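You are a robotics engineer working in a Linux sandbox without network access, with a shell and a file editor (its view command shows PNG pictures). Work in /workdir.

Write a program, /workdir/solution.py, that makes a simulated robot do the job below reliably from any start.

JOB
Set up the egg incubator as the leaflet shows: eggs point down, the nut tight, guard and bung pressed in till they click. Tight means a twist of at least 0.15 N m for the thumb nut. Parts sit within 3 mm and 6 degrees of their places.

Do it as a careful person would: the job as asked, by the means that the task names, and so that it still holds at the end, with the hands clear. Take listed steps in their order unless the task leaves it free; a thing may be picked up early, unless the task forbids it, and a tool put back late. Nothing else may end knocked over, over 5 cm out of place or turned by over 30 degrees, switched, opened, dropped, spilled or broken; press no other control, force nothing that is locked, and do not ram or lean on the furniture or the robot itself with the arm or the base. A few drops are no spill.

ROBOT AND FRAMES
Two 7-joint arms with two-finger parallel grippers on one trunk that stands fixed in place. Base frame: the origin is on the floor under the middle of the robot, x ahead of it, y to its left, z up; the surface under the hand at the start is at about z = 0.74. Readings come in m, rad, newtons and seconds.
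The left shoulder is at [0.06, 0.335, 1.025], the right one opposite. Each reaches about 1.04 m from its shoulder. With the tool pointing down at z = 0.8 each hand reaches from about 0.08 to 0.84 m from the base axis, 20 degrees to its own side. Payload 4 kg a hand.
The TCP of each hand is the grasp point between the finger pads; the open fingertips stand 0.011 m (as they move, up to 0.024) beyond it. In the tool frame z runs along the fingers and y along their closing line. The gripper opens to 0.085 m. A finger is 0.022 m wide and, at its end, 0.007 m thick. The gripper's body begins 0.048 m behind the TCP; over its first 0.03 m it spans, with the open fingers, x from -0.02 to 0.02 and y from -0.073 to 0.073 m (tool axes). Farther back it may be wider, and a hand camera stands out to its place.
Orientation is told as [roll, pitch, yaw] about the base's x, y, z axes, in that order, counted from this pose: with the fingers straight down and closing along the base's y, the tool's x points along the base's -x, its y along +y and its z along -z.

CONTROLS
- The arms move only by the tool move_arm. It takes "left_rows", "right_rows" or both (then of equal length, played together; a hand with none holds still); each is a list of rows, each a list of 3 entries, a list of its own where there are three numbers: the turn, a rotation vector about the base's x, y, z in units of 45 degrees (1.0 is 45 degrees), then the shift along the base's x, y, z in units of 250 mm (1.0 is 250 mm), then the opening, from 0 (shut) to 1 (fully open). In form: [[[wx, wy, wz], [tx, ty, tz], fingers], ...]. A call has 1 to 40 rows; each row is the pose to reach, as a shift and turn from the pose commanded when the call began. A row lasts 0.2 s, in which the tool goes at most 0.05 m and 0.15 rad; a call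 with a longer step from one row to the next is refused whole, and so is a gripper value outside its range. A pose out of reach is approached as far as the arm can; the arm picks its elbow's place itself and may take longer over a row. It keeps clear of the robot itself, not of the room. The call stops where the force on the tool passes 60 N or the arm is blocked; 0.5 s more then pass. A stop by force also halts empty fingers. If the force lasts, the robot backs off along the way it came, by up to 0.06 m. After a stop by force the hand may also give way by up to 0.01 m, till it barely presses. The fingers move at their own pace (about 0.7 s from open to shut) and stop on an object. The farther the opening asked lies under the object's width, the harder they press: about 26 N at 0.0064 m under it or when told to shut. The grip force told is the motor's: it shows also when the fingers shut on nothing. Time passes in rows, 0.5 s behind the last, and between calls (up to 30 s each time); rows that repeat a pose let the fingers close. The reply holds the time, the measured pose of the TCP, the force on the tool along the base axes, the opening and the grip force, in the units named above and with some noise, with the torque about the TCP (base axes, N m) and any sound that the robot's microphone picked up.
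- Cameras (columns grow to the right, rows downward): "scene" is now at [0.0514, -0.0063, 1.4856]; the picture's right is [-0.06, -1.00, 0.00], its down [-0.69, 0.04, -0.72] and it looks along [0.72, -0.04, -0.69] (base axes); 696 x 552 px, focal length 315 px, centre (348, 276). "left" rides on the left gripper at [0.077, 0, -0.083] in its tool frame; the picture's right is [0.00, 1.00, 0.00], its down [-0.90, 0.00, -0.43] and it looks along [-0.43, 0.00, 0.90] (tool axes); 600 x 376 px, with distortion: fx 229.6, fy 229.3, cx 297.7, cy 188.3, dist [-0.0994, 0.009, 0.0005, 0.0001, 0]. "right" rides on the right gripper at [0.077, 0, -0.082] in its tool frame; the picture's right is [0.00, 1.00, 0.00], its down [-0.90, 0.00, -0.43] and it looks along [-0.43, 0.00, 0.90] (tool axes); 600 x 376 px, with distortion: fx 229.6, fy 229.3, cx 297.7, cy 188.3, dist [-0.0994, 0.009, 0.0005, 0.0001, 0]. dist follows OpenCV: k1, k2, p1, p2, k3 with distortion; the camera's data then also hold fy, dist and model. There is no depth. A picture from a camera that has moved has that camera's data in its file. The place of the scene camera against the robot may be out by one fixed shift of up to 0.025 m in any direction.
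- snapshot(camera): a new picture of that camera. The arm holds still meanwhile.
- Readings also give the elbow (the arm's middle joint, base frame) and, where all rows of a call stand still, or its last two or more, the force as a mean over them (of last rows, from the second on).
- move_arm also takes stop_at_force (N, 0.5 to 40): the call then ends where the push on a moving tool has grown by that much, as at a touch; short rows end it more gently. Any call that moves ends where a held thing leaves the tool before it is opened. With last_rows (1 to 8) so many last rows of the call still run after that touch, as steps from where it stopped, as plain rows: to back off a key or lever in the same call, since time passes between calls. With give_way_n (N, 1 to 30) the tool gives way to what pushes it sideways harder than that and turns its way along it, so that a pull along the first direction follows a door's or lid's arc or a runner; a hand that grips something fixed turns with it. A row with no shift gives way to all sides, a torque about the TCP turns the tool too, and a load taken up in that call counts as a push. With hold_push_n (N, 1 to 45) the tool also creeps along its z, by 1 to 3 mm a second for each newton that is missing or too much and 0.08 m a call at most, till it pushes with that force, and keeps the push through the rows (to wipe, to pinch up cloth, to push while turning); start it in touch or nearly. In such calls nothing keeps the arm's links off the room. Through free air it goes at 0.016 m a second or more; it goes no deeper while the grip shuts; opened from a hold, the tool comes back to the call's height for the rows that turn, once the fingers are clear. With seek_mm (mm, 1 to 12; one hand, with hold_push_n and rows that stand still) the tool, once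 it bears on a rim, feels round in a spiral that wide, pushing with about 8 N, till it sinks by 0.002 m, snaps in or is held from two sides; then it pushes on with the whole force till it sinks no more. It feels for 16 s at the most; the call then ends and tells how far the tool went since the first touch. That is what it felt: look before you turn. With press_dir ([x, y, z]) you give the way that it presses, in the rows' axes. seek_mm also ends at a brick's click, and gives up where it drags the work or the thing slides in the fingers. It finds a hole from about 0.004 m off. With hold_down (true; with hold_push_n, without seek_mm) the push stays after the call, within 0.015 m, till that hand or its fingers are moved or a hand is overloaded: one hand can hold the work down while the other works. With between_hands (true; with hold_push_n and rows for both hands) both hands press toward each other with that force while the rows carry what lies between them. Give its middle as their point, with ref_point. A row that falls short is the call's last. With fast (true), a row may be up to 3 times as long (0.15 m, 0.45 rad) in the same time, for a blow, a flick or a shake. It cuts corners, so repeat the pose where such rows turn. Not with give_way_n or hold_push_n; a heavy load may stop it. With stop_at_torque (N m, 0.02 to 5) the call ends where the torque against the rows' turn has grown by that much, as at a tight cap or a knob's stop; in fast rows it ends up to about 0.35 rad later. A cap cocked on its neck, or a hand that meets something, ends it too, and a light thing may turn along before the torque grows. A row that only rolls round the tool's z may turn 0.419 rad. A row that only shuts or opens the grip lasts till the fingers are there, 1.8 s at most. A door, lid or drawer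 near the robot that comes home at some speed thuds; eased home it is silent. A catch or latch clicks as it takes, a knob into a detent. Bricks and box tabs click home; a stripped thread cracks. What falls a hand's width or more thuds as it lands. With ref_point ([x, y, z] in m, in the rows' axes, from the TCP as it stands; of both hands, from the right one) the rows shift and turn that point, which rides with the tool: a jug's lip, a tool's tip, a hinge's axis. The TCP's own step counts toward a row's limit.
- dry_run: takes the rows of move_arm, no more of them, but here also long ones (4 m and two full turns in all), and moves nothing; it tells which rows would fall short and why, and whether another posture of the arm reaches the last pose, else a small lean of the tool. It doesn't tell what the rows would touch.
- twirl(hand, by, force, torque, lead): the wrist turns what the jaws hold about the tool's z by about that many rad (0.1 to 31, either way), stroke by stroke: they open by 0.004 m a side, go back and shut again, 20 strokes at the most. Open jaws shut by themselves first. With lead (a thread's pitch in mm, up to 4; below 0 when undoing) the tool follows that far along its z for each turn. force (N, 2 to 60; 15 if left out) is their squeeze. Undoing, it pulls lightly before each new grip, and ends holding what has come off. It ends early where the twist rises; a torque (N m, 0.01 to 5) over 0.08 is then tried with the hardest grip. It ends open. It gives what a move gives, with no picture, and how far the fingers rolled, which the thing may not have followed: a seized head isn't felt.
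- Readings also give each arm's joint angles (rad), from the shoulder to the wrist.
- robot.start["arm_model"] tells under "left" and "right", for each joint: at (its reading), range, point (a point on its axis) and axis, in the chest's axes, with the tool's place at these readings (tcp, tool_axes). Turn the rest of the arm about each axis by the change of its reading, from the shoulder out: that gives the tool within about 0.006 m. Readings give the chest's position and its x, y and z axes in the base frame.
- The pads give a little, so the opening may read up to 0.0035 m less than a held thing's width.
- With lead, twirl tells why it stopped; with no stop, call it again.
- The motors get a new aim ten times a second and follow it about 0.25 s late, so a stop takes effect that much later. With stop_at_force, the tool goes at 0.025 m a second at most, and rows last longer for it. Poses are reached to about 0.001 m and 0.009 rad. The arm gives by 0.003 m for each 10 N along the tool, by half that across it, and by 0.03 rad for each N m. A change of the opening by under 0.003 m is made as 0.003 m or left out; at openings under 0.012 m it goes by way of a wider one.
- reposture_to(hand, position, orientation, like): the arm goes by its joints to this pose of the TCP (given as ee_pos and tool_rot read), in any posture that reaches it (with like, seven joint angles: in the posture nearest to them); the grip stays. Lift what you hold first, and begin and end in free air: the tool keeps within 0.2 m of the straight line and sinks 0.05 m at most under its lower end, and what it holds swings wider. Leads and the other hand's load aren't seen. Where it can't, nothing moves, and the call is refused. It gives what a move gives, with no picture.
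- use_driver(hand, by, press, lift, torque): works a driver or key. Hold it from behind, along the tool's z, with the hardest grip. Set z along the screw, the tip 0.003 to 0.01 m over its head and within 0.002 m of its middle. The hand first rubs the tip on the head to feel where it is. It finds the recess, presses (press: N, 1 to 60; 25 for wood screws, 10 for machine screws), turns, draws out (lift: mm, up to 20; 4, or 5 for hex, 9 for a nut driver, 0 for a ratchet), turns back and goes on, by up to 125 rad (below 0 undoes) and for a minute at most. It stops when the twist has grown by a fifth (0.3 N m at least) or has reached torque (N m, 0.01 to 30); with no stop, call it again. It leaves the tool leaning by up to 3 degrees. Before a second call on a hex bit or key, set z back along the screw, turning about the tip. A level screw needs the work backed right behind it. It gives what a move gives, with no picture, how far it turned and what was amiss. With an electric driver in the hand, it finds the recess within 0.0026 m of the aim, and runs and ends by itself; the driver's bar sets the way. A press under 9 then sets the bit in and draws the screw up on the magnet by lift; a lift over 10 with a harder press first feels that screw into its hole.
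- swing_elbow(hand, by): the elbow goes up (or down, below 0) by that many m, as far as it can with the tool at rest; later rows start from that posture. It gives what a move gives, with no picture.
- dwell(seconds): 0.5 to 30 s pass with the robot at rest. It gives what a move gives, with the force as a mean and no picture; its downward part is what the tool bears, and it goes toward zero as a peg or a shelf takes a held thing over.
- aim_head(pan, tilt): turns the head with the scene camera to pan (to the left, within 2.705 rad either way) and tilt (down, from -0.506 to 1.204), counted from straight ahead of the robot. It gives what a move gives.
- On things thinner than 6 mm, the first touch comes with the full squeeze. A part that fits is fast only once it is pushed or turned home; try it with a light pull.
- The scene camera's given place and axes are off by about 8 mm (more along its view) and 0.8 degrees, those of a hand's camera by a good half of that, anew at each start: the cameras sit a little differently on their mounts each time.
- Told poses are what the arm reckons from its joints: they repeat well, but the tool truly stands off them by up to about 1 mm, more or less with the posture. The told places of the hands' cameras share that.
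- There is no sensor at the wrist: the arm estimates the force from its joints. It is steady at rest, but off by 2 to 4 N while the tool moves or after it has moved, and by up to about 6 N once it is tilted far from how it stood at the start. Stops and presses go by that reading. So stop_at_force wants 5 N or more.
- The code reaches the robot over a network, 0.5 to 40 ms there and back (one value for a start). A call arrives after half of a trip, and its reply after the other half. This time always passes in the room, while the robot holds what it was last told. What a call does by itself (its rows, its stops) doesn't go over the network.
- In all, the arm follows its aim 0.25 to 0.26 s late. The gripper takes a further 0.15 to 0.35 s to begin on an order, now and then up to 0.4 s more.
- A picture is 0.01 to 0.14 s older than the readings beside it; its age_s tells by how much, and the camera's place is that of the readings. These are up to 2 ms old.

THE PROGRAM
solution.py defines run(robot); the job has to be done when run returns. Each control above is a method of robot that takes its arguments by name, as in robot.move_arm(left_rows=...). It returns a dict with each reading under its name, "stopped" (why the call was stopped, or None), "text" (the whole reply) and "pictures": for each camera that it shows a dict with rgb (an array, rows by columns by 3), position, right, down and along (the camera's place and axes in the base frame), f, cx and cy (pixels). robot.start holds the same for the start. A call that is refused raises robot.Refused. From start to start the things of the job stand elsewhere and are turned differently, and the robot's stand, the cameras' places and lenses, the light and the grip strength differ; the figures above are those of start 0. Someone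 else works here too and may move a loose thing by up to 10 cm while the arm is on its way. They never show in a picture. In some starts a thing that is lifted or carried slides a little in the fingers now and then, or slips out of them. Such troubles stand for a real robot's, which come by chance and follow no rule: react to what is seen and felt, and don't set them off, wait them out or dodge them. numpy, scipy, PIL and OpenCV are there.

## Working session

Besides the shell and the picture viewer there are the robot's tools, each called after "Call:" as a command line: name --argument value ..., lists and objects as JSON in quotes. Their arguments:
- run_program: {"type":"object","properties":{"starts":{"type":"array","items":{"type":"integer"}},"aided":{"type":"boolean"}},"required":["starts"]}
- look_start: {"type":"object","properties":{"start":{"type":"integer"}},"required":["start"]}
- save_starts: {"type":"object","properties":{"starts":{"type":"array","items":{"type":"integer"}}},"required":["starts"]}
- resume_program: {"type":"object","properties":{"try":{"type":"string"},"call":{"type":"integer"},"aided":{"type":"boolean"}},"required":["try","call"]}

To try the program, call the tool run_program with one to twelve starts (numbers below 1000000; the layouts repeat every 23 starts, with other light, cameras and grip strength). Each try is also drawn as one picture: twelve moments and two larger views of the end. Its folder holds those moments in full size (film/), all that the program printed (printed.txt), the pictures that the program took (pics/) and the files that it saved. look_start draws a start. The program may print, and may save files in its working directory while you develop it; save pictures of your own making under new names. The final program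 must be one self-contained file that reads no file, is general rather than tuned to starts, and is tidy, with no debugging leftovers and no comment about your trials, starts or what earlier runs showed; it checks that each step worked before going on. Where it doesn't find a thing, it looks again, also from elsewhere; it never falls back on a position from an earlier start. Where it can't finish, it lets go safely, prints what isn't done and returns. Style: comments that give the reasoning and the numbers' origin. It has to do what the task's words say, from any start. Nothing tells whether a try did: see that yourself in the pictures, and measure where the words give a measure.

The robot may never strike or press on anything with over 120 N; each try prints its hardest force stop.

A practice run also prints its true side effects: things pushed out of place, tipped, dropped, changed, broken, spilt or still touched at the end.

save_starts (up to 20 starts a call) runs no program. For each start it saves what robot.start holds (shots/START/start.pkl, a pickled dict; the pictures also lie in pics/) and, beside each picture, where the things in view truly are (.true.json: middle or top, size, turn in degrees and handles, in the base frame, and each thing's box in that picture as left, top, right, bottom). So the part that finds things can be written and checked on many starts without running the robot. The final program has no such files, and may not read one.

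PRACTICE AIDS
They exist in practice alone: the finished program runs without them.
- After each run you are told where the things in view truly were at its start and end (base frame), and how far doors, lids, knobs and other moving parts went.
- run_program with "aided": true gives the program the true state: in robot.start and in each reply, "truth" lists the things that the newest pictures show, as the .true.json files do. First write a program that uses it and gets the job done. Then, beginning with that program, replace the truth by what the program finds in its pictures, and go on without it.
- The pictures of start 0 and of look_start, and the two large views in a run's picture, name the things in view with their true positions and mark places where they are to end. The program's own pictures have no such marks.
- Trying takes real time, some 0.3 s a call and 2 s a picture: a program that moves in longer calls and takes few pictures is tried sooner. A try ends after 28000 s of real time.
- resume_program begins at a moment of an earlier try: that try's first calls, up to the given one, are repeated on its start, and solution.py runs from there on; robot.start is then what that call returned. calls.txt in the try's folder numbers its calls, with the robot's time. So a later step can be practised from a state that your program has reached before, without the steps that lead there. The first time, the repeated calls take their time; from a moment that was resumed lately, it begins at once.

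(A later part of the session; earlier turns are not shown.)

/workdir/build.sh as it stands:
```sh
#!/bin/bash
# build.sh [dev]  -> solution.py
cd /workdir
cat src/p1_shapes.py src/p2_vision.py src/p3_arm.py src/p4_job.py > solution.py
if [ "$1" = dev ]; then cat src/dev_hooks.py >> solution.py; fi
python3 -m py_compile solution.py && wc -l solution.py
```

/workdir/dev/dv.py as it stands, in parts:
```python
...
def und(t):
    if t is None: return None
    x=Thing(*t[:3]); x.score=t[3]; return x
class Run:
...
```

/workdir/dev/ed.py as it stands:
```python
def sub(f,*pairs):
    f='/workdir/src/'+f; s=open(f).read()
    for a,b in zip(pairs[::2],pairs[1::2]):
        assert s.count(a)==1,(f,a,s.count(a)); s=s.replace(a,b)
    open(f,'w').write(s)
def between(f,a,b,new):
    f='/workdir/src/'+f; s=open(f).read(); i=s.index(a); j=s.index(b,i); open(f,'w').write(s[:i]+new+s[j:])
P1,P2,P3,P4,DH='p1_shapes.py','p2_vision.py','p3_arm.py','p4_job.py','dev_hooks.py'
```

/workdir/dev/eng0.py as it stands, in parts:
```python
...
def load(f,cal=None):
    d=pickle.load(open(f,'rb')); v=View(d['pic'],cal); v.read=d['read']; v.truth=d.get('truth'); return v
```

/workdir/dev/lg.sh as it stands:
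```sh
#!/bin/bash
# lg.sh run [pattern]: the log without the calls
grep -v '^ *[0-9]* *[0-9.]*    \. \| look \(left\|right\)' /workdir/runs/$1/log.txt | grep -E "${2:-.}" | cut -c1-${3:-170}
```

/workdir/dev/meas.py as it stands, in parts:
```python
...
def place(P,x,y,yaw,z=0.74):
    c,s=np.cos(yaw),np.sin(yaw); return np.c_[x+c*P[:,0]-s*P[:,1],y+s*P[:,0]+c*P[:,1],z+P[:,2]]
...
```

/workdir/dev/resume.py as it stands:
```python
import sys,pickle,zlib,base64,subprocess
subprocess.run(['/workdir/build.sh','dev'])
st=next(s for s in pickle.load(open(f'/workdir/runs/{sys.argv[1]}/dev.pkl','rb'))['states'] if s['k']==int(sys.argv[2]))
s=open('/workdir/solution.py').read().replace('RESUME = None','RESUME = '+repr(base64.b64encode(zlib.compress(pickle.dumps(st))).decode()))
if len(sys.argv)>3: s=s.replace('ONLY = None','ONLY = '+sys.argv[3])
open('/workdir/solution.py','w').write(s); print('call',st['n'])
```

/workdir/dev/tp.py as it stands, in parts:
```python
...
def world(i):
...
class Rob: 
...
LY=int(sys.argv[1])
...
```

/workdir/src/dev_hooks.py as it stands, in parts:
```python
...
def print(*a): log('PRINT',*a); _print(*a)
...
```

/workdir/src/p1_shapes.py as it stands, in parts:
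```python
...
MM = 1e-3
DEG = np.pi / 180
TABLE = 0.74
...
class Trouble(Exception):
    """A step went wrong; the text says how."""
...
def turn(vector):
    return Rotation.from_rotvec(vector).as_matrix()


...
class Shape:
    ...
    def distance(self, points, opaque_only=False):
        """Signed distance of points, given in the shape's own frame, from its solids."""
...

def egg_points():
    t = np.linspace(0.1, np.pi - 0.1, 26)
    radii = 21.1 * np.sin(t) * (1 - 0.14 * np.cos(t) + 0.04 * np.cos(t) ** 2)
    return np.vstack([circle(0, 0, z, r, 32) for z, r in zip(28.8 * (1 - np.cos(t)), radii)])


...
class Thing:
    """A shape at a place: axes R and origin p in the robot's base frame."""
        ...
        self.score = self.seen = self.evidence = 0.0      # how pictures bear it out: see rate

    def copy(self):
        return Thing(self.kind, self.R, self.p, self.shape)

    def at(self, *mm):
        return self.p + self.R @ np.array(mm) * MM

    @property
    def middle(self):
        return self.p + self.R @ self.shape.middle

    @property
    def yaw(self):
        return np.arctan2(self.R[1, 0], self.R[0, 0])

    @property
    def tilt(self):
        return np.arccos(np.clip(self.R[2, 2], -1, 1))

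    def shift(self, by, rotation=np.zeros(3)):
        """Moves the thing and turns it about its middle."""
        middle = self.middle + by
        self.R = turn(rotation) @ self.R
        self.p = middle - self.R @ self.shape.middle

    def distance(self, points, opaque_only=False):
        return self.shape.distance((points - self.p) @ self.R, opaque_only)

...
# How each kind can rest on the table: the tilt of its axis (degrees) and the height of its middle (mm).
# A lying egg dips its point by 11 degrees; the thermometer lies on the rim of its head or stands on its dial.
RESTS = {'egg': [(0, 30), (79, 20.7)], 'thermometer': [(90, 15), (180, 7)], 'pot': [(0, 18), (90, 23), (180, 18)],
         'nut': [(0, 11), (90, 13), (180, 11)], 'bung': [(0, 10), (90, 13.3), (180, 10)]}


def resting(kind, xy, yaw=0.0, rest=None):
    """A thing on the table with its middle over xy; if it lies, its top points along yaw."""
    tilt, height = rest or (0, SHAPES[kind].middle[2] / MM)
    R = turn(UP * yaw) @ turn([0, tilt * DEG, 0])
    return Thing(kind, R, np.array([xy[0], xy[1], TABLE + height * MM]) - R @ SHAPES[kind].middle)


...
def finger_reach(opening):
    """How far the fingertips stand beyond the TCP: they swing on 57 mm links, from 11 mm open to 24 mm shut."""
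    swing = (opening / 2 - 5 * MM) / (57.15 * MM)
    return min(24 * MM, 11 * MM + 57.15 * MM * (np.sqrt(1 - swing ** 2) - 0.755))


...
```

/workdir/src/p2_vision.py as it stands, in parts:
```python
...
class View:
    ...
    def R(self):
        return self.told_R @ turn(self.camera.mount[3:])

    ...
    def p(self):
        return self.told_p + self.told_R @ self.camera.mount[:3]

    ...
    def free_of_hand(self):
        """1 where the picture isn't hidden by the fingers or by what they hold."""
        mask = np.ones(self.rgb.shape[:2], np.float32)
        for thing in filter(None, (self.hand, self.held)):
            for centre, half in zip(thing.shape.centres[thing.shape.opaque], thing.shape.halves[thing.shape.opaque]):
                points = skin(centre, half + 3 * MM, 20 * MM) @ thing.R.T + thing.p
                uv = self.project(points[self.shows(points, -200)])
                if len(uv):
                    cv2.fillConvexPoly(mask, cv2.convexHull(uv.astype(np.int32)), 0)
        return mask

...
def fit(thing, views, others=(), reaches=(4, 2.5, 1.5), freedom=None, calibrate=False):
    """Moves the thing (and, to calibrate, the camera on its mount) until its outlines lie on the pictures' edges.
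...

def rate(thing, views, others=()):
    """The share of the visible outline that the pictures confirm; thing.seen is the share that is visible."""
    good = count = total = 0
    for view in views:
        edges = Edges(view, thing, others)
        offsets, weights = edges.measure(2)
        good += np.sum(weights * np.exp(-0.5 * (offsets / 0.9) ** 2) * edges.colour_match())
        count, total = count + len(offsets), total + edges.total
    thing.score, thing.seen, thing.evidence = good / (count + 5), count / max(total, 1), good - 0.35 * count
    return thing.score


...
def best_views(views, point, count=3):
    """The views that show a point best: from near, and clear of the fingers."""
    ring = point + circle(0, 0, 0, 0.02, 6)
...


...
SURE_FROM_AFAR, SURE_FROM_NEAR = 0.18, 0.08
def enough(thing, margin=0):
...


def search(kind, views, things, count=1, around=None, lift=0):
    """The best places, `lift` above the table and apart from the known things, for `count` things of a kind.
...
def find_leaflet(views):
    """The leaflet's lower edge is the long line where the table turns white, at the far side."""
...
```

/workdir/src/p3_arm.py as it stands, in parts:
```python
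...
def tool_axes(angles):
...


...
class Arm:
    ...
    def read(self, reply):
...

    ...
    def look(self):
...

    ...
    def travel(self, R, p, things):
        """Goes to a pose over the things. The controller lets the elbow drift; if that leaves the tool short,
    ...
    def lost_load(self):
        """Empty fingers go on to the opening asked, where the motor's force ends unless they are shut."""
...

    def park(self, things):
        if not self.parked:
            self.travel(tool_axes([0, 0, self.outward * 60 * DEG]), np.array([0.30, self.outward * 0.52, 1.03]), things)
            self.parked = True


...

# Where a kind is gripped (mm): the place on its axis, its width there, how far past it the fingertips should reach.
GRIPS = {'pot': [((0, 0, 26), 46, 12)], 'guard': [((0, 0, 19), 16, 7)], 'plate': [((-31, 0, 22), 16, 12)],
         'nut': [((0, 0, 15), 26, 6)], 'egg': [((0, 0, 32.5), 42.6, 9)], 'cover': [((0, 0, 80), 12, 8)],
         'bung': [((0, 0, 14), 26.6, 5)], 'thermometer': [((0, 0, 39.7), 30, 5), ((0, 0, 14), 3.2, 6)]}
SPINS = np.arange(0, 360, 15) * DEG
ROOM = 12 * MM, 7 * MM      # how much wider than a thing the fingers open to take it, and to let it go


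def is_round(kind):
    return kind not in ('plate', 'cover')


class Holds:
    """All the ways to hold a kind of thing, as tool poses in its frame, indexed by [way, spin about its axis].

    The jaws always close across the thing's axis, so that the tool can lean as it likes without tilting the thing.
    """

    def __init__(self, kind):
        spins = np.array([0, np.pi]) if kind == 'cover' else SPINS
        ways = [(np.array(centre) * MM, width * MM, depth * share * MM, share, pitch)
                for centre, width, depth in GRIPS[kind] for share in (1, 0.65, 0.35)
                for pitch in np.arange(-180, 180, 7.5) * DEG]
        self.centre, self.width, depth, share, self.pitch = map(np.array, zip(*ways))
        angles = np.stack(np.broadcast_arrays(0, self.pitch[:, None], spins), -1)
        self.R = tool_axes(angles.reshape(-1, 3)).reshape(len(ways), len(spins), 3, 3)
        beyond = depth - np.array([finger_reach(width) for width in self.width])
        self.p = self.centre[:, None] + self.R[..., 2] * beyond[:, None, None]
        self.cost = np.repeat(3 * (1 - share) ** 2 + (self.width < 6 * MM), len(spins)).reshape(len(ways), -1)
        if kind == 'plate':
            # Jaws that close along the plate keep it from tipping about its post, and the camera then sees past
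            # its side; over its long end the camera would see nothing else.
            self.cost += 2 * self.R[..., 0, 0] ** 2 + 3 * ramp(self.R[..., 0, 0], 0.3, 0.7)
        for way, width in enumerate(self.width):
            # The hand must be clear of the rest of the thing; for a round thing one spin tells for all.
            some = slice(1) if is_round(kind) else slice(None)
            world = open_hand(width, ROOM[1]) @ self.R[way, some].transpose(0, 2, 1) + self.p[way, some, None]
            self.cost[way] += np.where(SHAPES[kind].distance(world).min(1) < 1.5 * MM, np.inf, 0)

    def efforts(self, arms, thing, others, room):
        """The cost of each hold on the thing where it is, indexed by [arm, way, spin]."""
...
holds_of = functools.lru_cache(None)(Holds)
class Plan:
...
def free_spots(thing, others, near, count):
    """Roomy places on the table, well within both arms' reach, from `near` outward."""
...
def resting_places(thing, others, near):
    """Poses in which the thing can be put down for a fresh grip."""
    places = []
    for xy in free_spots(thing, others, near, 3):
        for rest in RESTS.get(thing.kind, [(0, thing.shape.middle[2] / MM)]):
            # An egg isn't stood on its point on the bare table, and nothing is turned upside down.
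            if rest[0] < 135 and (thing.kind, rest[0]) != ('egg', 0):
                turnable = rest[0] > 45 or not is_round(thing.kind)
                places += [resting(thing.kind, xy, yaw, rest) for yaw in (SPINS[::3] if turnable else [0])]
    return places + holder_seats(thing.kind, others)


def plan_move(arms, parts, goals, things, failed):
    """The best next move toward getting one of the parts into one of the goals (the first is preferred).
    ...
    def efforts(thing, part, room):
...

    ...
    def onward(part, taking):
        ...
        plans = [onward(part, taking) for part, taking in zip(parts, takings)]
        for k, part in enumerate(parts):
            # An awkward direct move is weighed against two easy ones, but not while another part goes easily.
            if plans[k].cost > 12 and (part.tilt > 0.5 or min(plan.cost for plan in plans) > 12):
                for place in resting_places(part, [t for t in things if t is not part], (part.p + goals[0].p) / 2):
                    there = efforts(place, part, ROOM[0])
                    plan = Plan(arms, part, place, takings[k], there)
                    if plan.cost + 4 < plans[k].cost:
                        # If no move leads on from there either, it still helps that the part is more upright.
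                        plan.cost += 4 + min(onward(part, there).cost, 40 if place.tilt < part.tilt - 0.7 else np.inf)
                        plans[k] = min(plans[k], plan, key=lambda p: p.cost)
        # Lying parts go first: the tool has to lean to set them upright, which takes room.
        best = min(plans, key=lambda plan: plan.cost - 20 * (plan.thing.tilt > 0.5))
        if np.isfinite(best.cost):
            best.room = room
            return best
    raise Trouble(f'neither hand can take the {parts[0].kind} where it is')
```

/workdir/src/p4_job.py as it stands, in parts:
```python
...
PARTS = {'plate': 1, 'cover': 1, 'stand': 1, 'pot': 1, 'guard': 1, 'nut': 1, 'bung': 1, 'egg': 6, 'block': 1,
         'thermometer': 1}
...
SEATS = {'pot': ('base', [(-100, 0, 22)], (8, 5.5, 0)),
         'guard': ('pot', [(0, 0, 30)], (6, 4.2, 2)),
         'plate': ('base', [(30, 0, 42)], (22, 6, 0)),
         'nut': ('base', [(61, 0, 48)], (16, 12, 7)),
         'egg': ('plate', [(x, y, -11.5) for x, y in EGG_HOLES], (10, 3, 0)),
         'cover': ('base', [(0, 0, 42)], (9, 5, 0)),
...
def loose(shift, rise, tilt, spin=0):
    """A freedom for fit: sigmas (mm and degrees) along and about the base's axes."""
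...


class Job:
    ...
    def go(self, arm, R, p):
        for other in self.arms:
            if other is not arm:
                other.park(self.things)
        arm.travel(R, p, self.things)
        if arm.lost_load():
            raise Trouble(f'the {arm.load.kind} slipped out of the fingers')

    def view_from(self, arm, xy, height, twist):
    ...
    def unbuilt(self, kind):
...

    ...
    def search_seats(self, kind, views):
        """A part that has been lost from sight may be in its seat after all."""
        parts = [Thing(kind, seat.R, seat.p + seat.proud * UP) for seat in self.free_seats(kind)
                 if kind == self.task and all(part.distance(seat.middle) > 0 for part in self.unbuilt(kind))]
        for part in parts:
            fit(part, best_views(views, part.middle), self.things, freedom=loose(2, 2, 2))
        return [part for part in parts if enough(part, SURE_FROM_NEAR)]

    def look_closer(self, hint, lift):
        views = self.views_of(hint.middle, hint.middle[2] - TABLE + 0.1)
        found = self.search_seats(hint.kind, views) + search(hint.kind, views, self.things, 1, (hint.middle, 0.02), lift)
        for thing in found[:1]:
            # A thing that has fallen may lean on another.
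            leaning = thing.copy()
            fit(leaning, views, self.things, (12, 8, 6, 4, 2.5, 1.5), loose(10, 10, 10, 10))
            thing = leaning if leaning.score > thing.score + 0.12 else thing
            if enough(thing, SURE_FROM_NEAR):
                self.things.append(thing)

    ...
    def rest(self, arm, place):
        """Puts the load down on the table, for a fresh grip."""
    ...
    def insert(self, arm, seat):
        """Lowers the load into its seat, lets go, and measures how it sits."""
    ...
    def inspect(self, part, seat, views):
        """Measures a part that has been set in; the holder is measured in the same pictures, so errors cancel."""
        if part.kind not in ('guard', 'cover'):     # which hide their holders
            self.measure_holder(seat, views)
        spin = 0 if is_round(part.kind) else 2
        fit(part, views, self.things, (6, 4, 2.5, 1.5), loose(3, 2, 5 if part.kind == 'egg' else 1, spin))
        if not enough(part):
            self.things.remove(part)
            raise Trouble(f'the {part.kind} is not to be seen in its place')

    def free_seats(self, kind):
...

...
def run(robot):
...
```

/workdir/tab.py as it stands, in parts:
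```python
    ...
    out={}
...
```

```bash
cd /workdir && cp -r src src_014 && cat > /tmp/e.py <<'E'
exec(open('/workdir/dev/ed.py').read())
sub(P1,
"""# A lying egg dips its point by 11 degrees; the thermometer lies on the rim of its head or stands on its dial.
RESTS = {'egg': [(0, 30), (79, 20.7)], 'thermometer': [(90, 15), (180, 7)], 'pot': [(0, 18), (90, 23), (180, 18)],
         'nut': [(0, 11), (90, 13), (180, 11)], 'bung': [(0, 10), (90, 13.3), (180, 10)]}
""",
"""# A lying egg dips its point by 11 degrees; the thermometer lies on the rim of its head or stands on its dial.
RESTS = {'egg': [(0, 30), (79, 20.7), (180, 26)], 'thermometer': [(90, 15), (180, 7)],
         'pot': [(0, 18), (90, 23), (180, 18)], 'nut': [(0, 11), (90, 13), (180, 11)],
         'bung': [(0, 10), (90, 13.3), (180, 10)]}
""",
"""    def shift(self, by, rotation=np.zeros(3)):""",
"""    @property
    def lowest(self):
        return min(np.min(outline.points @ self.R[2]) for outline in self.shape.outlines) + self.p[2]

    def shift(self, by, rotation=np.zeros(3)):""",
"def egg_points():",
"""EGG_WAIST = 32.5        # how far from its point an egg is widest


def egg_points():""")
sub(P3,"'egg': [((0, 0, 32.5), 42.6, 9)]","'egg': [((0, 0, EGG_WAIST), 42.6, 9)]")
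sub(P2,
"""def rate(thing, views, others=()):""",
'''def fit_either_end(thing, views, others, reaches, freedom):
    """As fit, but an egg is also tried end for end. From above both ends look much alike, so that has to fit
    clearly better."""
    fit(thing, views, others, reaches, freedom)
    if thing.kind == 'egg':
        flipped = Thing('egg', thing.R @ turn([np.pi, 0, 0]), thing.at(0, 0, 2 * EGG_WAIST))
        if fit(flipped, views, [t for t in others if t is not thing], reaches, freedom) > thing.score + 0.12:
            thing.R, thing.p, thing.score = flipped.R, flipped.p, flipped.score


def rate(thing, views, others=()):''',
"""        mask = np.ones(self.rgb.shape[:2], np.float32)
        for thing in filter(None, (self.hand, self.held)):""",
"""        key = 'free', self.camera.mount.tobytes()
        if key in self.cache:
            return self.cache[key]
        mask = self.cache[key] = np.ones(self.rgb.shape[:2], np.float32)
        for thing in filter(None, (self.hand, self.held)):""")
sub(P4,
"""            fit(part, best_views(views, part.middle), self.things, freedom=loose(2, 2, 2))""",
"""            fit_either_end(part, best_views(views, part.middle), self.things, (4, 2.5, 1.5), loose(2, 2, 2))""",
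"""            fit(leaning, views, self.things, (12, 8, 6, 4, 2.5, 1.5), loose(10, 10, 10, 10))
            thing = leaning if leaning.score > thing.score + 0.12 else thing
""",
"""            fit_either_end(leaning, views, self.things, (12, 8, 6, 4, 2.5, 1.5), loose(10, 10, 10, 10))
            if leaning.score > thing.score + 0.12 and leaning.lowest > TABLE - 3 * MM:
                thing = leaning
""",
"""        fit(part, views, self.things, (6, 4, 2.5, 1.5), loose(3, 2, 5 if part.kind == 'egg' else 1, spin))""",
"""        fit_either_end(part, views, self.things, (6, 4, 2.5, 1.5), loose(3, 2, 5 if part.kind == 'egg' else 1, spin))""",
"""        arm.travel(R, p, self.things)
        if arm.lost_load():
            raise Trouble(f'the {arm.load.kind} slipped out of the fingers')
""",
"""        arm.check_load()
        arm.travel(R, p, self.things)
        arm.check_load()
""",
"""        if arm.lost_load():
            raise Trouble(f'the {arm.load.kind} slipped out of the fingers')
        view = arm.look()""",
"""        arm.check_load()
        view = arm.look()""",
"""        if arm.lost_load():
            raise Trouble(f'the {seat.kind} slipped out of the fingers')
""","""        arm.check_load()
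""")
sub(P3,"""    def park(self, things):""","""    def check_load(self):
        if self.lost_load():
            raise Trouble(f'the {self.load.kind} slipped out of the fingers')

    def park(self, things):""")
E
python3 /tmp/e.py && cat > dev/prof.py <<'E'
exec(open('dev/dv.py').read().split("if __name__")[0])
import cProfile,pstats
r=Run(sys.argv[1]); n1=r.states[1]['n']; views=[r(n) for n in sorted(r.meta) if n<=n1]
print(len(views))
def go():
    things=[und(r.states[1]['things'][0])]+find_leaflet(views)
    for kind,count in PARTS.items():
        t0=time.process_time(); f=search(kind,views,things,count); things+=[t for t in f if enough(t,SURE_FROM_AFAR*(kind in SEATS))][:count]
        print(kind,round(time.process_time()-t0,1),[round(t.score,2) for t in f])
cProfile.run('go()','/tmp/prof'); pstats.Stats('/tmp/prof').sort_stats('cumtime').print_stats(14)
E
python3 dev/prof.py 014_start10 2>&1 | cut -c1-150; cat dev/tp.py
```

```text
15
plate 1.1 [np.float64(0.79)]
cover 1.0 [np.float64(0.81)]
stand 1.0 [np.float64(0.71)]
pot 0.9 [np.float64(0.86)]
guard 0.4 [np.float64(0.79)]
nut 0.8 [np.float64(0.84)]
bung 0.7 [np.float64(0.81)]
egg 3.4 [np.float64(0.88), np.float64(0.85), np.float64(0.83), np.float64(0.83), np.float64(0.81), np.float64(0.81), np.float64(0.13), np.float64(0.13
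block 0.9 [np.float64(0.89)]
thermometer 1.2 [np.float64(0.67), np.float64(0.46), np.float64(0.3)]
Sun Dec 27 19:59:28 2026    /tmp/prof

         1544249 function calls (1541638 primitive calls) in 12.415 seconds

   Ordered by: cumulative time
   List reduced from 276 to 14 due to restriction <14>

   ncalls  tottime  percall  cumtime  percall filename:lineno(function)
        1    0.000    0.000   12.422   12.422 {built-in method builtins.exec}
        1    0.000    0.000   12.422   12.422 <string>:1(<module>)
        1    0.000    0.000   12.422   12.422 /workdir/dev/prof.py:5(go)
       10    0.021    0.002   11.685    1.169 <string>:753(search)
       21    0.006    0.000    6.045    0.288 <string>:717(identify)
      323    0.517    0.002    3.839    0.012 <string>:628(slide)
       11    0.283    0.026    3.814    0.347 <string>:655(top_map)
     1422    0.307    0.000    3.468    0.002 <string>:491(__init__)
       11    0.077    0.007    2.400    0.218 <string>:668(match_patch)
     1422    0.288    0.000    2.225    0.002 <string>:461(hidden)
       55    0.038    0.001    2.040    0.037 <string>:566(fit)
      267    1.882    0.007    1.882    0.007 {filter2D}
     4897    0.106    0.000    1.864    0.000 <string>:237(distance)
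     4897    1.160    0.000    1.758    0.000 <string>:97(distance)


# offline planner test on the true layouts
import sys,time,pickle,json
sys.path.insert(0,'/workdir'); 
exec(''.join(open(f'/workdir/src/{n}.py').read() for n in('p1_shapes','p2_vision','p3_arm','p4_job')))
from tab import truth
NAME={'incubator base':'base','water pot':'pot','egg plate':'plate','hatching egg':'egg','incubator cover':'cover','thermometer':'thermometer','pot guard':'guard','thumb nut':'nut','filler bung':'bung','egg stand':'stand','thermometer block':'block','leaflet':'leaflet'}
def world(i):
    out=[]
    for t in truth(i):
        k=NAME[t['name']]; c=np.array(t['centre'])
        if k=='leaflet': out.append(Thing(k,turn(UP*(t['yaw']+90)*DEG)@turn([0,24*DEG,0]),[c[0]-.0965,c[1],TABLE])); continue
        if t['tilt']>45 and t['tilt']<135:
            x=resting(k,c,(t['yaw']+LY)*DEG,RESTS[k][1 if k=='egg' else 0])
            if k=='thermometer': x.shift(x.R[:,2]*.0162)
        elif t['tilt']>135: x=resting(k,c,0,RESTS[k][-1])
        else: x=Thing(k,turn(UP*t['yaw']*DEG),[c[0],c[1],t['foot_top_z'][0]])
        out.append(x)
    return out
class Rob: 
    class Refused(Exception): pass
LY=int(sys.argv[1])
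for i in map(int,sys.argv[2:]):
    r=Rob(); r.start=pickle.load(open(f'/workdir/shots/{i}/start.pkl','rb'))
    job=Job(r); job.things=world(i); job.built=job.unbuilt('base'); s=f'{i}:'; t0=time.time()
    try:
      for kind in ['pot','guard','plate','nut']+['egg']*6+['cover','bung','thermometer']:
        holder=next(t for t in job.built if t.kind==SEATS[kind][0])
        for n in range(4):
            seats=[Seat(kind,holder,pl,3*(pl[0]!=0 and kind=='egg')) for pl in SEATS[kind][1]]
            seats=[x for x in seats if not any(t.kind==kind and t.distance(x.middle)<0 for t in job.built)]
            parts=job.unbuilt(kind)
            if not parts: s+=f' {kind}?'; break
            pl=plan_move(job.arms,parts,seats,job.things,[])
            s+=f" {kind[:3]}{pl.arm.side[0].upper()}{pl.cost:.0f}"+(f"/{pl.pitch/DEG:.0f}" if abs(pl.pitch)>.01 else '')+('n' if pl.room<.01 else '')
            pl.thing.R,pl.thing.p=pl.goal.R,pl.goal.p
            if isinstance(pl.goal,Seat): job.built.append(pl.thing); break
            s+=f'>t{pl.goal.tilt/DEG:.0f}'
        if kind=='nut': a,R,p=job.stand_over(pl.thing,9,.026,[0]); s+=f'[{a.side[0]}]'
        if kind in('guard','bung'): a,R,p=job.stand_over(pl.thing,pl.thing.shape.high[2]/MM,0,(0,8,-8,16,-16,24,-24)); s+=f'[{tool_angles(R)[1]/DEG:.0f}]'
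    except Trouble as e: s+=' FAIL '+str(e)
    print(s,f'{time.time()-t0:.0f}s',flush=True)
```

```bash
cd /workdir && cat > dev/tp2.py <<'E'
# planner on parts that have been dropped in odd poses
src=open('dev/tp.py').read().split("LY=int")[0]; sys_path=__import__('sys').path; sys_path.insert(0,'/workdir/dev'); exec(src); LY=0
rng=np.random.default_rng(int(sys.argv[1])); kind=sys.argv[2]; tilt=int(sys.argv[3])
order=['pot','guard','plate','nut','egg','cover','bung','thermometer']
for i in map(int,sys.argv[4:]):
    r=Rob(); r.start=pickle.load(open(f'/workdir/shots/{i}/start.pkl','rb'))
    job=Job(r); job.things=world(i); job.built=job.unbuilt('base'); s=f'{i}:'; t0=time.time()
    for k in order[:order.index(kind)]:
        for _ in range(PARTS[k]):
            p=job.unbuilt(k)[0]; st=job.free_seats(k)[0]; p.R,p.p=st.R,st.p; job.built.append(p)
    if kind=='egg':
        for _ in range(rng.integers(0,6)):
            p=job.unbuilt(kind)[0]; st=job.free_seats(kind)[0]; p.R,p.p=st.R,st.p; job.built.append(p)
    part=job.unbuilt(kind)[0]; a=part.middle[:2]; b=job.built[0].p[:2]; rest=next(x for x in RESTS[kind] if x[0]==tilt)
    oth=[t for t in job.things if t is not part]
    for _ in range(200):
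        xy=a+(b-a)*rng.uniform(0,1)+rng.normal(0,.02,2); q=resting(kind,xy,rng.uniform(0,7),rest)
        gap=min(t.distance(q.middle) for t in oth)
        if gap>q.shape.high[0]+.003: break
    part.R,part.p=q.R,q.p; s+=f' gap {gap*1e3:.0f} at {np.round(xy,2)}'
    try:
        for n in range(5):
            pl=plan_move(job.arms,[part],job.free_seats(kind),job.things,[])
            s+=f" {kind[:3]}{pl.arm.side[0].upper()}{pl.cost:.0f}"+(f"/{pl.pitch/DEG:.0f}" if abs(pl.pitch)>.01 else '')+('n' if pl.room<.01 else '')
            pl.thing.R,pl.thing.p=pl.goal.R,pl.goal.p
            if isinstance(pl.goal,Seat): break
            s+=f'>t{pl.goal.tilt/DEG:.0f}'
        else: s+=' LOOP'
    except Trouble as e: s+=' FAIL '+str(e)
    print(s,f'{time.time()-t0:.0f}s',flush=True)
E
(python3 dev/tp2.py 0 egg 180 0 1 2 3 4 5 6 7 8 9 > /tmp/a.txt 2>&1 &  python3 dev/tp2.py 0 pot 180 0 1 2 3 4 5 > /tmp/b.txt 2>&1; python3 dev/tp2.py 0 nut 180 0 1 2 3 4 5 >> /tmp/b.txt 2>&1; python3 dev/tp2.py 0 bung 180 0 1 2 3 4 5 >> /tmp/b.txt 2>&1; wait); cat /tmp/a.txt /tmp/b.txt
```

```text
0: gap 59 at [ 0.59 -0.31] eggR21/-128>t79 eggR10/30 3s
1: gap 34 at [ 0.76 -0.35] eggR20/-128>t79 eggR10/30 5s
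2: gap 30 at [ 0.67 -0.23] eggR27/-128>t79 eggR8/-45 8s
3: gap 49 at [ 0.63 -0.23] eggR21/-128>t79 eggR11/-38 5s
4: gap 31 at [ 0.69 -0.1 ] FAIL neither hand can take the egg where it is 5s
5: gap 36 at [ 0.62 -0.15] eggL29/-128>t79 eggR12/45 4s
6: gap 45 at [ 0.67 -0.07] FAIL neither hand can take the egg where it is 6s
7: gap 33 at [ 0.72 -0.06] FAIL neither hand can take the egg where it is 5s
8: gap 42 at [ 0.61 -0.38] eggR25/-128>t79 eggR12/30 5s
9: gap 37 at [ 0.72 -0.24] eggR23/-128>t79 eggR10/30 4s
0: gap 47 at [ 0.45 -0.03] FAIL neither hand can take the pot where it is 2s
1: gap 28 at [0.37 0.21] FAIL neither hand can take the pot where it is 3s
2: gap 50 at [ 0.5  -0.03] FAIL neither hand can take the pot where it is 2s
3: gap 41 at [0.64 0.02] FAIL neither hand can take the pot where it is 2s
4: gap 29 at [0.48 0.02] FAIL neither hand can take the pot where it is 2s
5: gap 72 at [0.44 0.22] FAIL neither hand can take the pot where it is 2s
0: gap 68 at [ 0.76 -0.11] FAIL neither hand can take the nut where it is 3s
1: gap 30 at [0.69 0.17] FAIL neither hand can take the nut where it is 3s
2: gap 82 at [0.52 0.01] FAIL neither hand can take the nut where it is 2s
3: gap 19 at [ 0.58 -0.  ] FAIL neither hand can take the nut where it is 2s
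4: gap 22 at [ 0.48 -0.03] FAIL neither hand can take the nut where it is 2s
5: gap 44 at [0.46 0.1 ] FAIL neither hand can take the nut where it is 2s
0: gap 61 at [0.69 0.24] FAIL neither hand can take the bung where it is 3s
1: gap 34 at [0.49 0.21] FAIL neither hand can take the bung where it is 3s
2: gap 29 at [ 0.61 -0.03] FAIL neither hand can take the bung where it is 3s
3: gap 30 at [0.63 0.01] FAIL neither hand can take the bung where it is 3s
4: gap 107 at [0.77 0.1 ] FAIL neither hand can take the bung where it is 2s
5: gap 37 at [0.7  0.09] FAIL neither hand can take the bung where it is 3s
```

```bash
cd /workdir && cat > /tmp/e.py <<'E'
exec(open('/workdir/dev/ed.py').read())
between(P3,"# Where a kind is gripped (mm)","SPINS =",
"""# Where a kind is gripped (mm): the place on its axis, its width there, how far past it the fingertips should reach.
# The second places on pot, nut and bung keep the fingers off the table when such a part has fallen upside down.
GRIPS = {'pot': [((0, 0, 26), 46, 12), ((0, 0, 13), 46, 9)], 'guard': [((0, 0, 19), 16, 7)],
         'plate': [((-31, 0, 22), 16, 12)], 'nut': [((0, 0, 15), 26, 6), ((0, 0, 9.5), 26, 6)],
         'egg': [((0, 0, EGG_WAIST), 42.6, 9)], 'cover': [((0, 0, 80), 12, 8)],
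         'bung': [((0, 0, 14), 26.6, 5), ((0, 0, 7.5), 26.6, 6)],
         'thermometer': [((0, 0, 39.7), 30, 5), ((0, 0, 14), 3.2, 6)]}
# A part that has rolled against something leaves no room for a finger beside it, but can be taken by its ends.
LENGTHS = {'pot': 36, 'nut': 22, 'egg': 56.5, 'bung': 20}
""")
between(P3,"    The jaws always close across","        if kind == 'plate':",
'''    If they can, the jaws close across the thing's axis: then the tool can lean without tilting the thing.
    """

    def __init__(self, kind):
        spins = np.array([0, np.pi]) if kind == 'cover' else SPINS
        grips = [(*grip, 0, pitch, 2 * k) for k, grip in enumerate(GRIPS[kind]) for pitch in np.arange(-180, 180, 7.5)]
        if kind in LENGTHS:
            grips += [((0, 0, LENGTHS[kind] / 2), LENGTHS[kind], 9, roll, 0, 4) for roll in (-90, 90)]
        ways = [(np.array(centre) * MM, width * MM, depth * share * MM, roll * DEG, pitch * DEG,
                 cost + 3 * (1 - share) ** 2)
                for centre, width, depth, roll, pitch, cost in grips for share in (1, 0.65, 0.35)]
        self.centre, self.width, depth, roll, self.pitch, cost = map(np.array, zip(*ways))
        angles = np.stack(np.broadcast_arrays(roll[:, None], self.pitch[:, None], spins), -1)
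        self.R = tool_axes(angles.reshape(-1, 3)).reshape(len(ways), len(spins), 3, 3)
        beyond = depth - np.array([finger_reach(width) for width in self.width])
        self.p = self.centre[:, None] + self.R[..., 2] * beyond[:, None, None]
        self.cost = np.repeat(cost[:, None], len(spins), 1)
''')
sub(P3,"""            if rest[0] < 135 and (thing.kind, rest[0]) != ('egg', 0):
                turnable = rest[0] > 45 or not is_round(thing.kind)""",
"""            if (rest[0] < 135 or thing.tilt > 135 * DEG) and (thing.kind, rest[0]) != ('egg', 0):
                turnable = 45 < rest[0] < 135 or not is_round(thing.kind)""",
"""                        # If no move leads on from there either, it still helps that the part is more upright.
                        plan.cost += 4 + min(onward(part, there).cost, 40 if place.tilt < part.tilt - 0.7 else np.inf)
""",
"""                        # If no move leads on from there either, it still helps that the part is more upright,
                        # or at least out in the open.
                        righted = part.tilt - place.tilt
                        plan.cost += 4 + min(onward(part, there).cost, 40 if righted > 0.7 else 80 - 50 * righted)
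""")
E
python3 /tmp/e.py; (python3 dev/tp2.py 0 egg 180 0 1 2 3 4 5 6 7 8 9 > /tmp/a.txt 2>&1 &  python3 dev/tp2.py 0 pot 180 0 1 2 3 4 5 > /tmp/b.txt 2>&1; python3 dev/tp2.py 0 nut 180 0 1 2 3 4 5 >> /tmp/b.txt 2>&1; python3 dev/tp2.py 0 bung 180 0 1 2 3 4 5 >> /tmp/b.txt 2>&1; wait); cat /tmp/a.txt /tmp/b.txt
```

```text
0: gap 59 at [ 0.59 -0.31] eggR21/-128>t79 eggR10/30 3s
1: gap 34 at [ 0.76 -0.35] eggR20/-128>t79 eggR10/30 6s
2: gap 30 at [ 0.67 -0.23] eggR27/-128>t79 eggR8/-45 9s
3: gap 49 at [ 0.63 -0.23] eggR21/-128>t79 eggR11/-38 5s
4: gap 31 at [ 0.69 -0.1 ] eggR84/-180>t180 eggR20/-128>t79 eggR10/38 10s
5: gap 36 at [ 0.62 -0.15] eggL29/-128>t79 eggR12/45 5s
6: gap 45 at [ 0.67 -0.07] eggR84/-180>t180 eggL52/-128>t79 eggL16/75>t79 eggR10/-38 15s
7: gap 33 at [ 0.72 -0.06] eggR87/172>t180 eggL24/-128>t79 eggR13/52 12s
8: gap 42 at [ 0.61 -0.38] eggR25/-128>t79 eggR12/30 5s
9: gap 37 at [ 0.72 -0.24] eggR23/-128>t79 eggR10/30 5s
0: gap 47 at [ 0.45 -0.03] potR21/-135>t90 potR7/45 4s
1: gap 28 at [0.37 0.21] potL23/135>t90 potL9/45 4s
2: gap 50 at [ 0.5  -0.03] potL19/-135>t90 potL8/45 4s
3: gap 41 at [0.64 0.02] potL19/-135>t90 potL8/52 4s
4: gap 29 at [0.48 0.02] potR25/142>t90 potR7/45 4s
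5: gap 72 at [0.44 0.22] potL21/135>t90 potL7/45 4s
0: gap 68 at [ 0.76 -0.11] nutR18/-135>t90 nutR6/-52 5s
1: gap 30 at [0.69 0.17] nutL86/-180>t180 nutL84/-180>t180 nutL84/-180>t180 nutL84/-180>t180 nutL84/-180>t180 LOOP 18s
2: gap 82 at [0.52 0.01] nutL20/135>t90 nutL6/45 5s
3: gap 19 at [ 0.58 -0.  ] nutR23/142>t90 nutL7/-52 4s
4: gap 22 at [ 0.48 -0.03] nutR87/-172>t180 nutR19/-135>t90 nutR6/52 8s
5: gap 44 at [0.46 0.1 ] nutL23/-135>t90 nutL6/45 5s
0: gap 61 at [0.69 0.24] bunL18/-135>t90 bunL6/45 4s
1: gap 34 at [0.49 0.21] bunL52/135>t90 bunL11/90>t90 bunR6/45 6s
2: gap 29 at [ 0.61 -0.03] bunL21/-135>t90 bunL7/-52 3s
3: gap 30 at [0.63 0.01] bunL20/-135>t90 bunL9/-52 3s
4: gap 107 at [0.77 0.1 ] bunL17/-135>t90 bunL6/45 2s
5: gap 37 at [0.7  0.09] bunL91/-180>t180 bunL19/-135>t90 bunL7/52 4s
```

```bash
cd /workdir && sed -i 's/0, pitch, 2 \* k) for k, grip/0, pitch, k) for k, grip/' src/p3_arm.py && cat > /tmp/t.py <<'E'
s=open('/workdir/dev/tp2.py').read().replace("            s+=f'>t{pl.goal.tilt/DEG:.0f}'","""            s+=f'>t{pl.goal.tilt/DEG:.0f}'+str(np.round(pl.goal.p[:2],2)); oth=[t for t in job.things if t is not part]; print([(np.round(x,2),round(min(t.distance(np.r_[x,.755]) for t in oth),3)) for x in free_spots(part,oth,(part.p+job.built[0].p)/2,3)])""")
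exec(s)
E
python3 /tmp/t.py 0 nut 180 0 1
```

```text
[(array([ 0.54, -0.28]), np.float64(0.11)), (array([ 0.4 , -0.04]), np.float64(0.114)), (array([ 0.38, -0.3 ]), np.float64(0.11))]
0: gap 68 at [ 0.76 -0.11] nutR17/-135>t90[ 0.54 -0.27] nutR6/-52 3s
[(array([0.58, 0.28]), np.float64(0.1)), (array([0.42, 0.34]), np.float64(0.111)), (array([ 0.32, -0.08]), np.float64(0.116))]
[(array([0.58, 0.28]), np.float64(0.1)), (array([0.42, 0.34]), np.float64(0.111)), (array([ 0.32, -0.08]), np.float64(0.116))]
[(array([0.58, 0.28]), np.float64(0.1)), (array([0.42, 0.34]), np.float64(0.111)), (array([ 0.32, -0.08]), np.float64(0.116))]
[(array([0.58, 0.28]), np.float64(0.1)), (array([0.42, 0.34]), np.float64(0.111)), (array([ 0.32, -0.08]), np.float64(0.116))]
[(array([0.58, 0.28]), np.float64(0.1)), (array([0.42, 0.34]), np.float64(0.111)), (array([ 0.32, -0.08]), np.float64(0.116))]
1: gap 30 at [0.69 0.17] nutL86/172>t180[0.58 0.28] nutL84/-180>t180[0.58 0.28] nutL84/-180>t180[0.58 0.28] nutL84/-180>t180[0.58 0.28] nutL84/-180>t180[0.58 0.28] LOOP 11s
```

```bash
cd /workdir && cat > /tmp/t2.py <<'E'
exec(open('/tmp/t.py').read())
H=holds_of('nut'); oth=[t for t in job.things if t is not part]
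tk=H.efforts(job.arms,part,oth,ROOM[0])+H.cost
for a in (0,1): print('take',a,[(round(H.pitch[w]/DEG),round(H.centre[w][2]*1e3),round(tk[a,w].min(),1)) for w in range(len(H.pitch)) if np.isfinite(tk[a,w].min()) and abs(H.pitch[w])<150*DEG])
for pl in resting_places(part,oth,part.p):
    if 1<pl.tilt<2:
        th=H.efforts(job.arms,pl,oth,ROOM[0])+H.cost
        print(np.round(pl.p[:2],2),round(pl.yaw/DEG),[(a,round(H.pitch[w]/DEG),round(H.centre[w][2]*1e3),round(th[a,w].min(),1)) for a in (0,1) for w in range(len(H.pitch)) if np.isfinite(th[a,w].min()) and abs(H.pitch[w])>120*DEG])
E
python3 /tmp/t2.py 0 nut 180 0 1 | tail -27 | sed 's/np.float64//g' | cut -c1-400
```

```text
1: gap 30 at [0.69 0.17] nutL86/172>t180[0.58 0.28] nutL84/-180>t180[0.58 0.28] nutL84/-180>t180[0.58 0.28] nutL84/-180>t180[0.58 0.28] nutL84/-180>t180[0.58 0.28] LOOP 12s
take 0 [(-142, 10, (4.8)), (-142, 10, (5.5)), (142, 10, (5.4)), (142, 10, (6.1))]
take 1 [(-142, 10, (5.2)), (-142, 10, (6.0)), (142, 10, (4.4)), (142, 10, (5.6))]
[0.57 0.28] 0 []
[0.57 0.27] 45 []
[0.58 0.27] 90 [(0, 128, 15, (3.8)), (0, 128, 15, (4.3)), (0, 128, 10, (5.0)), (0, 128, 10, (5.4)), (1, 128, 15, (4.3)), (1, 128, 15, (4.8)), (1, 128, 10, (5.5)), (1, 128, 10, (5.9))]
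[0.59 0.27] 135 [(1, -128, 15, (3.2)), (1, -128, 15, (3.9)), (1, 128, 15, (3.9)), (1, 128, 15, (4.9)), (1, -128, 10, (4.8)), (1, -128, 10, (6.0)), (1, 128, 10, (5.3)), (1, 128, 10, (6.3))]
[0.59 0.28] 180 []
[0.59 0.29] -135 []
[0.58 0.29] -90 [(1, 128, 15, (5.6))]
[0.57 0.29] -45 []
[0.41 0.34] 0 []
[0.41 0.33] 45 []
[0.42 0.33] 90 [(0, -128, 15, (5.6)), (0, -128, 15, (6.9)), (0, 128, 15, (4.1)), (0, 128, 15, (5.0)), (1, -128, 15, (3.4)), (1, -128, 15, (4.6))]
[0.43 0.33] 135 [(1, -135, 15, (4.0)), (1, -128, 15, (1.8)), (1, -128, 15, (2.6)), (1, -135, 10, (5.2)), (1, -128, 10, (2.7)), (1, -128, 10, (3.6))]
[0.43 0.34] 180 [(1, -135, 15, (5.0)), (1, -128, 15, (2.0)), (1, -128, 15, (2.8)), (1, -135, 10, (7.5)), (1, -128, 10, (3.1)), (1, -128, 10, (3.9))]
[0.43 0.35] -135 []
[0.42 0.35] -90 [(1, -135, 15, (3.5)), (1, -128, 15, (1.8)), (1, -128, 15, (2.7)), (1, -135, 10, (4.4)), (1, -128, 10, (2.8)), (1, -128, 10, (3.7))]
[0.41 0.35] -45 []
[ 0.31 -0.08] 0 []
[ 0.31 -0.09] 45 []
[ 0.32 -0.09] 90 []
[ 0.33 -0.09] 135 [(0, -135, 15, (3.2)), (0, -128, 15, (1.7)), (0, -128, 15, (2.6)), (0, -135, 10, (4.2)), (0, -128, 10, (2.7)), (0, -128, 10, (3.6)), (1, -128, 15, (3.1)), (1, -128, 15, (4.1)), (1, -128, 10, (4.4)), (1, -128, 10, (5.4))]
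[ 0.33 -0.08] 180 [(1, 128, 15, (3.2)), (1, 128, 15, (4.1)), (1, 135, 15, (4.8)), (1, 142, 15, (8.8)), (1, 128, 10, (4.2)), (1, 128, 10, (5.1)), (1, 135, 10, (5.9))]
[ 0.33 -0.07] -135 [(1, 128, 15, (2.7)), (1, 128, 15, (3.6)), (1, 135, 15, (5.4)), (1, 128, 10, (3.9)), (1, 128, 10, (4.8)), (1, 135, 10, (6.5))]
[ 0.32 -0.07] -90 [(0, -135, 15, (6.4)), (0, -128, 15, (3.4)), (0, -128, 15, (4.3)), (0, -128, 10, (4.5)), (0, -128, 10, (5.4))]
[ 0.31 -0.07] -45 []
```

```bash
cd /workdir && cat > /tmp/e.py <<'E'
exec(open('/workdir/dev/ed.py').read())
sub(P3,"""                        # If no move leads on from there either, it still helps that the part is more upright,
                        # or at least out in the open.
                        righted = part.tilt - place.tilt
                        plan.cost += 4 + min(onward(part, there).cost, 40 if righted > 0.7 else 80 - 50 * righted)
""","""                        # If no move leads on from there either, it still helps that the part is more upright,
                        # or at least out in the open somewhere else.
                        righted, elsewhere = part.tilt - place.tilt, np.linalg.norm(part.p - place.p) > 0.08
                        hope = 40 if righted > 0.7 else 80 if righted > -0.7 and elsewhere else np.inf
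                        plan.cost += 4 + min(onward(part, there).cost, hope)
""")
E
python3 /tmp/e.py
cat > /tmp/t3.py <<'E'
s=open('/workdir/dev/tp2.py').read().replace("    part.R,part.p=q.R,q.p;","""    B=job.built[0]; sg=rng.choice([-1,1]); q=resting(kind,B.at(rng.uniform(-120,120),sg*(80+rest[1]+.3),0),B.yaw+rng.choice([0,np.pi])+rng.normal(0,.1),rest); gap=min(t.distance(q.middle) for t in oth)
    part.R,part.p=q.R,q.p;""")
exec(s)
E
(python3 dev/tp2.py 0 nut 180 0 1 > /tmp/a.txt; python3 /tmp/t3.py 0 egg 79 0 1 2 3 4 5 >> /tmp/a.txt 2>&1 &  python3 /tmp/t3.py 0 pot 90 0 1 2 3 > /tmp/b.txt 2>&1; python3 /tmp/t3.py 0 nut 90 0 1 2 3  >> /tmp/b.txt 2>&1; python3 /tmp/t3.py 0 bung 90 0 1 2 3 4 5 >> /tmp/b.txt 2>&1; wait); cat /tmp/a.txt /tmp/b.txt
```

```text
0: gap 68 at [ 0.76 -0.11] nutR17/-135>t90 nutR6/-52 3s
1: gap 30 at [0.69 0.17] nutL86/172>t180 nutL85/-180>t180 nutR50/-135>t90 nutR10/90>t90 nutL5/-52 9s
0: gap 21 at [ 0.59 -0.31] eggR21>t79 eggR10/45 3s
1: gap 21 at [ 0.61 -0.12] eggL21>t79 eggL10/30 5s
2: gap 21 at [ 0.59 -0.54] eggR25>t79 eggR13/-45 4s
3: gap 21 at [ 0.68 -0.21] eggR21>t79 eggR10/30 5s
4: gap 21 at [ 0.56 -0.4 ] eggR21>t79 eggR10/30 3s
5: gap 21 at [ 0.62 -0.24] eggR24>t79 eggR9/30 6s
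0: gap 23 at [ 0.45 -0.03] potL16>t90 potL7/45 3s
1: gap 21 at [0.37 0.22] FAIL neither hand can take the pot where it is 4s
2: gap 23 at [0.5  0.05] potR19>t90 potL8/45 3s
3: gap 23 at [0.68 0.12] potR16>t90 potL7/45 3s
0: gap 13 at [ 0.76 -0.11] FAIL neither hand can take the nut where it is 5s
1: gap 13 at [0.68 0.17] FAIL neither hand can take the nut where it is 4s
2: gap 13 at [0.53 0.12] nutR21>t90 nutL6/45 3s
3: gap 13 at [0.56 0.07] nutR20>t90 nutR5/-52 3s
0: gap 14 at [0.69 0.24] FAIL neither hand can take the bung where it is 3s
1: gap 14 at [0.46 0.21] bunL21>t90 bunR6/45 3s
2: gap 14 at [0.72 0.05] bunR20>t90 bunL6/45 3s
3: gap 14 at [0.66 0.04] bunR22>t90 bunL6/45 3s
4: gap 14 at [0.7  0.09] bunL21>t90 bunL6/45 3s
5: gap 14 at [0.73 0.09] FAIL neither hand can take the bung where it is 4s
```

```bash
cd /workdir && for s in 1 4 5 6 7 11 13 17; do echo == $s; dev/lg.sh 014_start$s 'PRINT|LOST|CLOSER|APPLIED|False' 190; done
```

```text
== 1
  62   99.6 load guard:0.00(412.6,103.1,862.0) t0.2 err(0.6,1.1,0.5) T0 px 0.85 slip (1.0,0.0,0.6) (-0.1,-0.5,0.0) illus (0.0,-0.1,-0.1) (-0.0,0.2,0.0) APPLIED guard:0.00(413.4,103.1,862.6) 
 246  602.2 load egg:0.00(482.5,131.7,795.0) t0.3 err(0.3,0.7,-0.3) T1 px 1.12 slip (-0.3,0.2,1.2) (0.3,-0.5,0.1) illus (-0.2,-0.0,0.2) (-0.0,0.5,-0.0) APPLIED egg:0.00(482.1,132.1,796.2) t0
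 263  630.1 PRINT Setback: the cover slipped out of the fingers.
 299  688.6 load bung:0.00(412.4,103.2,914.9) t0.1 err(0.4,1.2,2.9) T0 px 2.69 slip (0.0,0.0,-2.1) (0.0,0.1,-0.0) illus (-0.3,-0.0,0.2) (-0.0,-0.7,0.0) APPLIED bung:0.00(412.4,103.3,912.7) t
 342  772.0 load thermometer:0.00(608.2,92.7,886.7) t0.1 err(0.2,1.7,4.2) T2 px 5.12 slip (0.3,0.7,-3.8) (-0.0,0.8,0.0) illus (-0.6,-0.1,0.5) (0.0,-0.5,0.0) APPLIED thermometer:0.00(608.8,93
 348  780.2 lower thermometer False before (-0.4,0.1,36.6) (-0.0,0.4,-0.1) after (-0.4,0.0,34.2) F (1.5,2.0,5.2) stop
 354  787.9 lower thermometer False before (0.4,-0.4,36.5) (0.0,-0.1,-0.0) after (0.6,-0.3,33.9) F (2.3,1.7,3.5) stop
 359  795.0 lower thermometer False before (-0.0,0.1,36.0) (0.0,-0.3,0.1) after (0.5,0.1,34.2) F (3.0,-0.4,4.8) stop
 364  802.4 lower thermometer False before (0.8,-0.3,36.3) (0.0,0.2,0.0) after (0.2,0.7,30.0) F (0.5,2.9,1.5) stop
 376  836.0 PRINT done sim 836 cpu 119 real 2024
== 4
 315  754.4 load thermometer:0.00(581.8,-150.4,887.0) t0.3 err(-0.1,-0.3,-0.5) T1 px 1.55 slip (-0.4,0.7,1.3) (0.0,0.1,-0.0) illus (-0.3,0.0,0.0) (-0.0,0.7,0.0) APPLIED thermometer:0.00(581.
 327  779.5 PRINT done sim 780 cpu 116 real 1957
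== 5
  36   54.7 CLOSER thermometer:0.49(606.3,648.1,755.0) t90.0 err(-203.3,897.6,0.0) T90 -> None
  42   72.3 CLOSER thermometer:0.41(390.4,-218.6,755.0) t90.0 err(-461.0,43.2,0.0) T90 -> None
  62  116.0 PRINT Setback: the pot slipped out of the fingers.
 180  504.4 PRINT Setback: the egg slipped out of the fingers.
 190  523.5 CLOSER egg:0.57(435.3,-178.3,755.0) t79.0 err(-5.1,-7.2,-5.7) T138 -> egg:0.91(452.0,-139.8,786.5) t137.1 err(-0.6,0.5,0.2) T138
 294  716.4 PRINT Setback: the egg slipped out of the fingers.
 309  746.2 PRINT Setback: the egg slipped out of the fingers.
 389  909.6 load cover:0.00(583.8,49.5,851.6) t0.1 err(-0.3,-0.5,5.6) T0 dy-0.3 px 3.83 slip (0.0,-0.2,-5.5) (0.0,0.3,-0.4) illus (-0.5,0.0,-0.3) (-0.1,-0.1,0.0) APPLIED cover:0.00(583.8,49.
 465 1058.1 PRINT done sim 1058 cpu 149 real 2154
== 6
 120  212.9 lower nut False before (-0.4,-0.2,19.0) (0.0,0.1,-0.0) after (-0.0,0.0,15.1) F (-1.0,3.0,0.3) stop
 126  223.7 lower nut False before (0.1,-0.2,20.0) (0.0,0.2,-0.0) after (0.4,0.3,14.5) F (-1.3,2.7,-0.9) stop
 292  697.2 refit [292] LOST cover:0.69(531.8,400.3,740.0) t0.0 err(-51.2,12.3,0.0) T0 dy0.7 rate 0.00 moved 
 292  697.2 PRINT Setback: the cover is not where it was.
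 369  846.3 PRINT done sim 846 cpu 120 real 1995
== 7
 352  810.4 PRINT done sim 810 cpu 122 real 1983
== 11
  42   62.7 load pot:0.00(410.2,-46.3,831.3) t0.2 err(0.3,-0.4,-0.7) T0 px 0.81 slip (-0.2,0.2,0.8) (0.0,-0.2,0.0) illus (-0.3,0.1,0.2) (0.0,-0.2,-0.0) APPLIED pot:0.00(410.1,-46.1,832.1) t0
 264  623.8 load cover:0.00(509.9,-37.6,850.8) t0.2 err(1.8,-0.5,-0.2) T0 dy-0.2 px 1.23 slip (-0.8,-0.1,0.4) (-0.1,-0.1,-0.3) illus (0.0,0.1,0.0) (-0.0,0.2,0.0) APPLIED cover:0.00(508.9,-37
 341  777.9 PRINT done sim 778 cpu 119 real 1902
== 13
 266  640.1 load cover:0.00(507.8,-160.4,851.3) t0.5 err(0.6,-0.0,0.3) T0 dy-0.1 px 0.89 slip (0.1,0.1,0.1) (-0.0,0.0,0.3) illus (-0.3,0.0,0.1) (-0.0,0.2,-0.0) APPLIED cover:0.00(507.9,-160.
 344  800.0 PRINT done sim 800 cpu 120 real 1954
== 17
  84  190.4 load guard:0.00(677.8,-83.8,862.0) t0.2 err(-0.2,0.3,-0.5) T1 px 1.49 slip (-0.4,0.2,-1.0) (0.0,-0.9,-0.0) illus (0.0,0.1,-0.0) (0.0,0.2,-0.0) APPLIED guard:0.00(677.5,-83.7,861.
 112  244.8 load plate:0.00(628.0,34.7,852.7) t0.3 err(-0.0,0.7,-0.3) T0 dy-0.4 px 0.88 slip (0.6,0.0,-0.3) (0.2,-0.1,-0.2) illus (0.2,0.5,-0.1) (0.0,-0.2,-0.0) APPLIED plate:0.00(628.6,34.8
 345  863.5 load thermometer:0.00(601.3,96.5,886.0) t0.1 err(-0.6,-0.5,-1.5) T2 px 1.37 slip (0.8,0.8,3.5) (0.0,0.7,0.0) illus (-0.2,0.1,0.3) (-0.0,0.2,-0.0) APPLIED thermometer:0.00(602.5,9
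 357  890.0 PRINT done sim 890 cpu 113 real 1963
```

```bash
cd /workdir && python3 dev/resume.py 014_start10 8 9
```

```text
1889 solution.py
call 226
```

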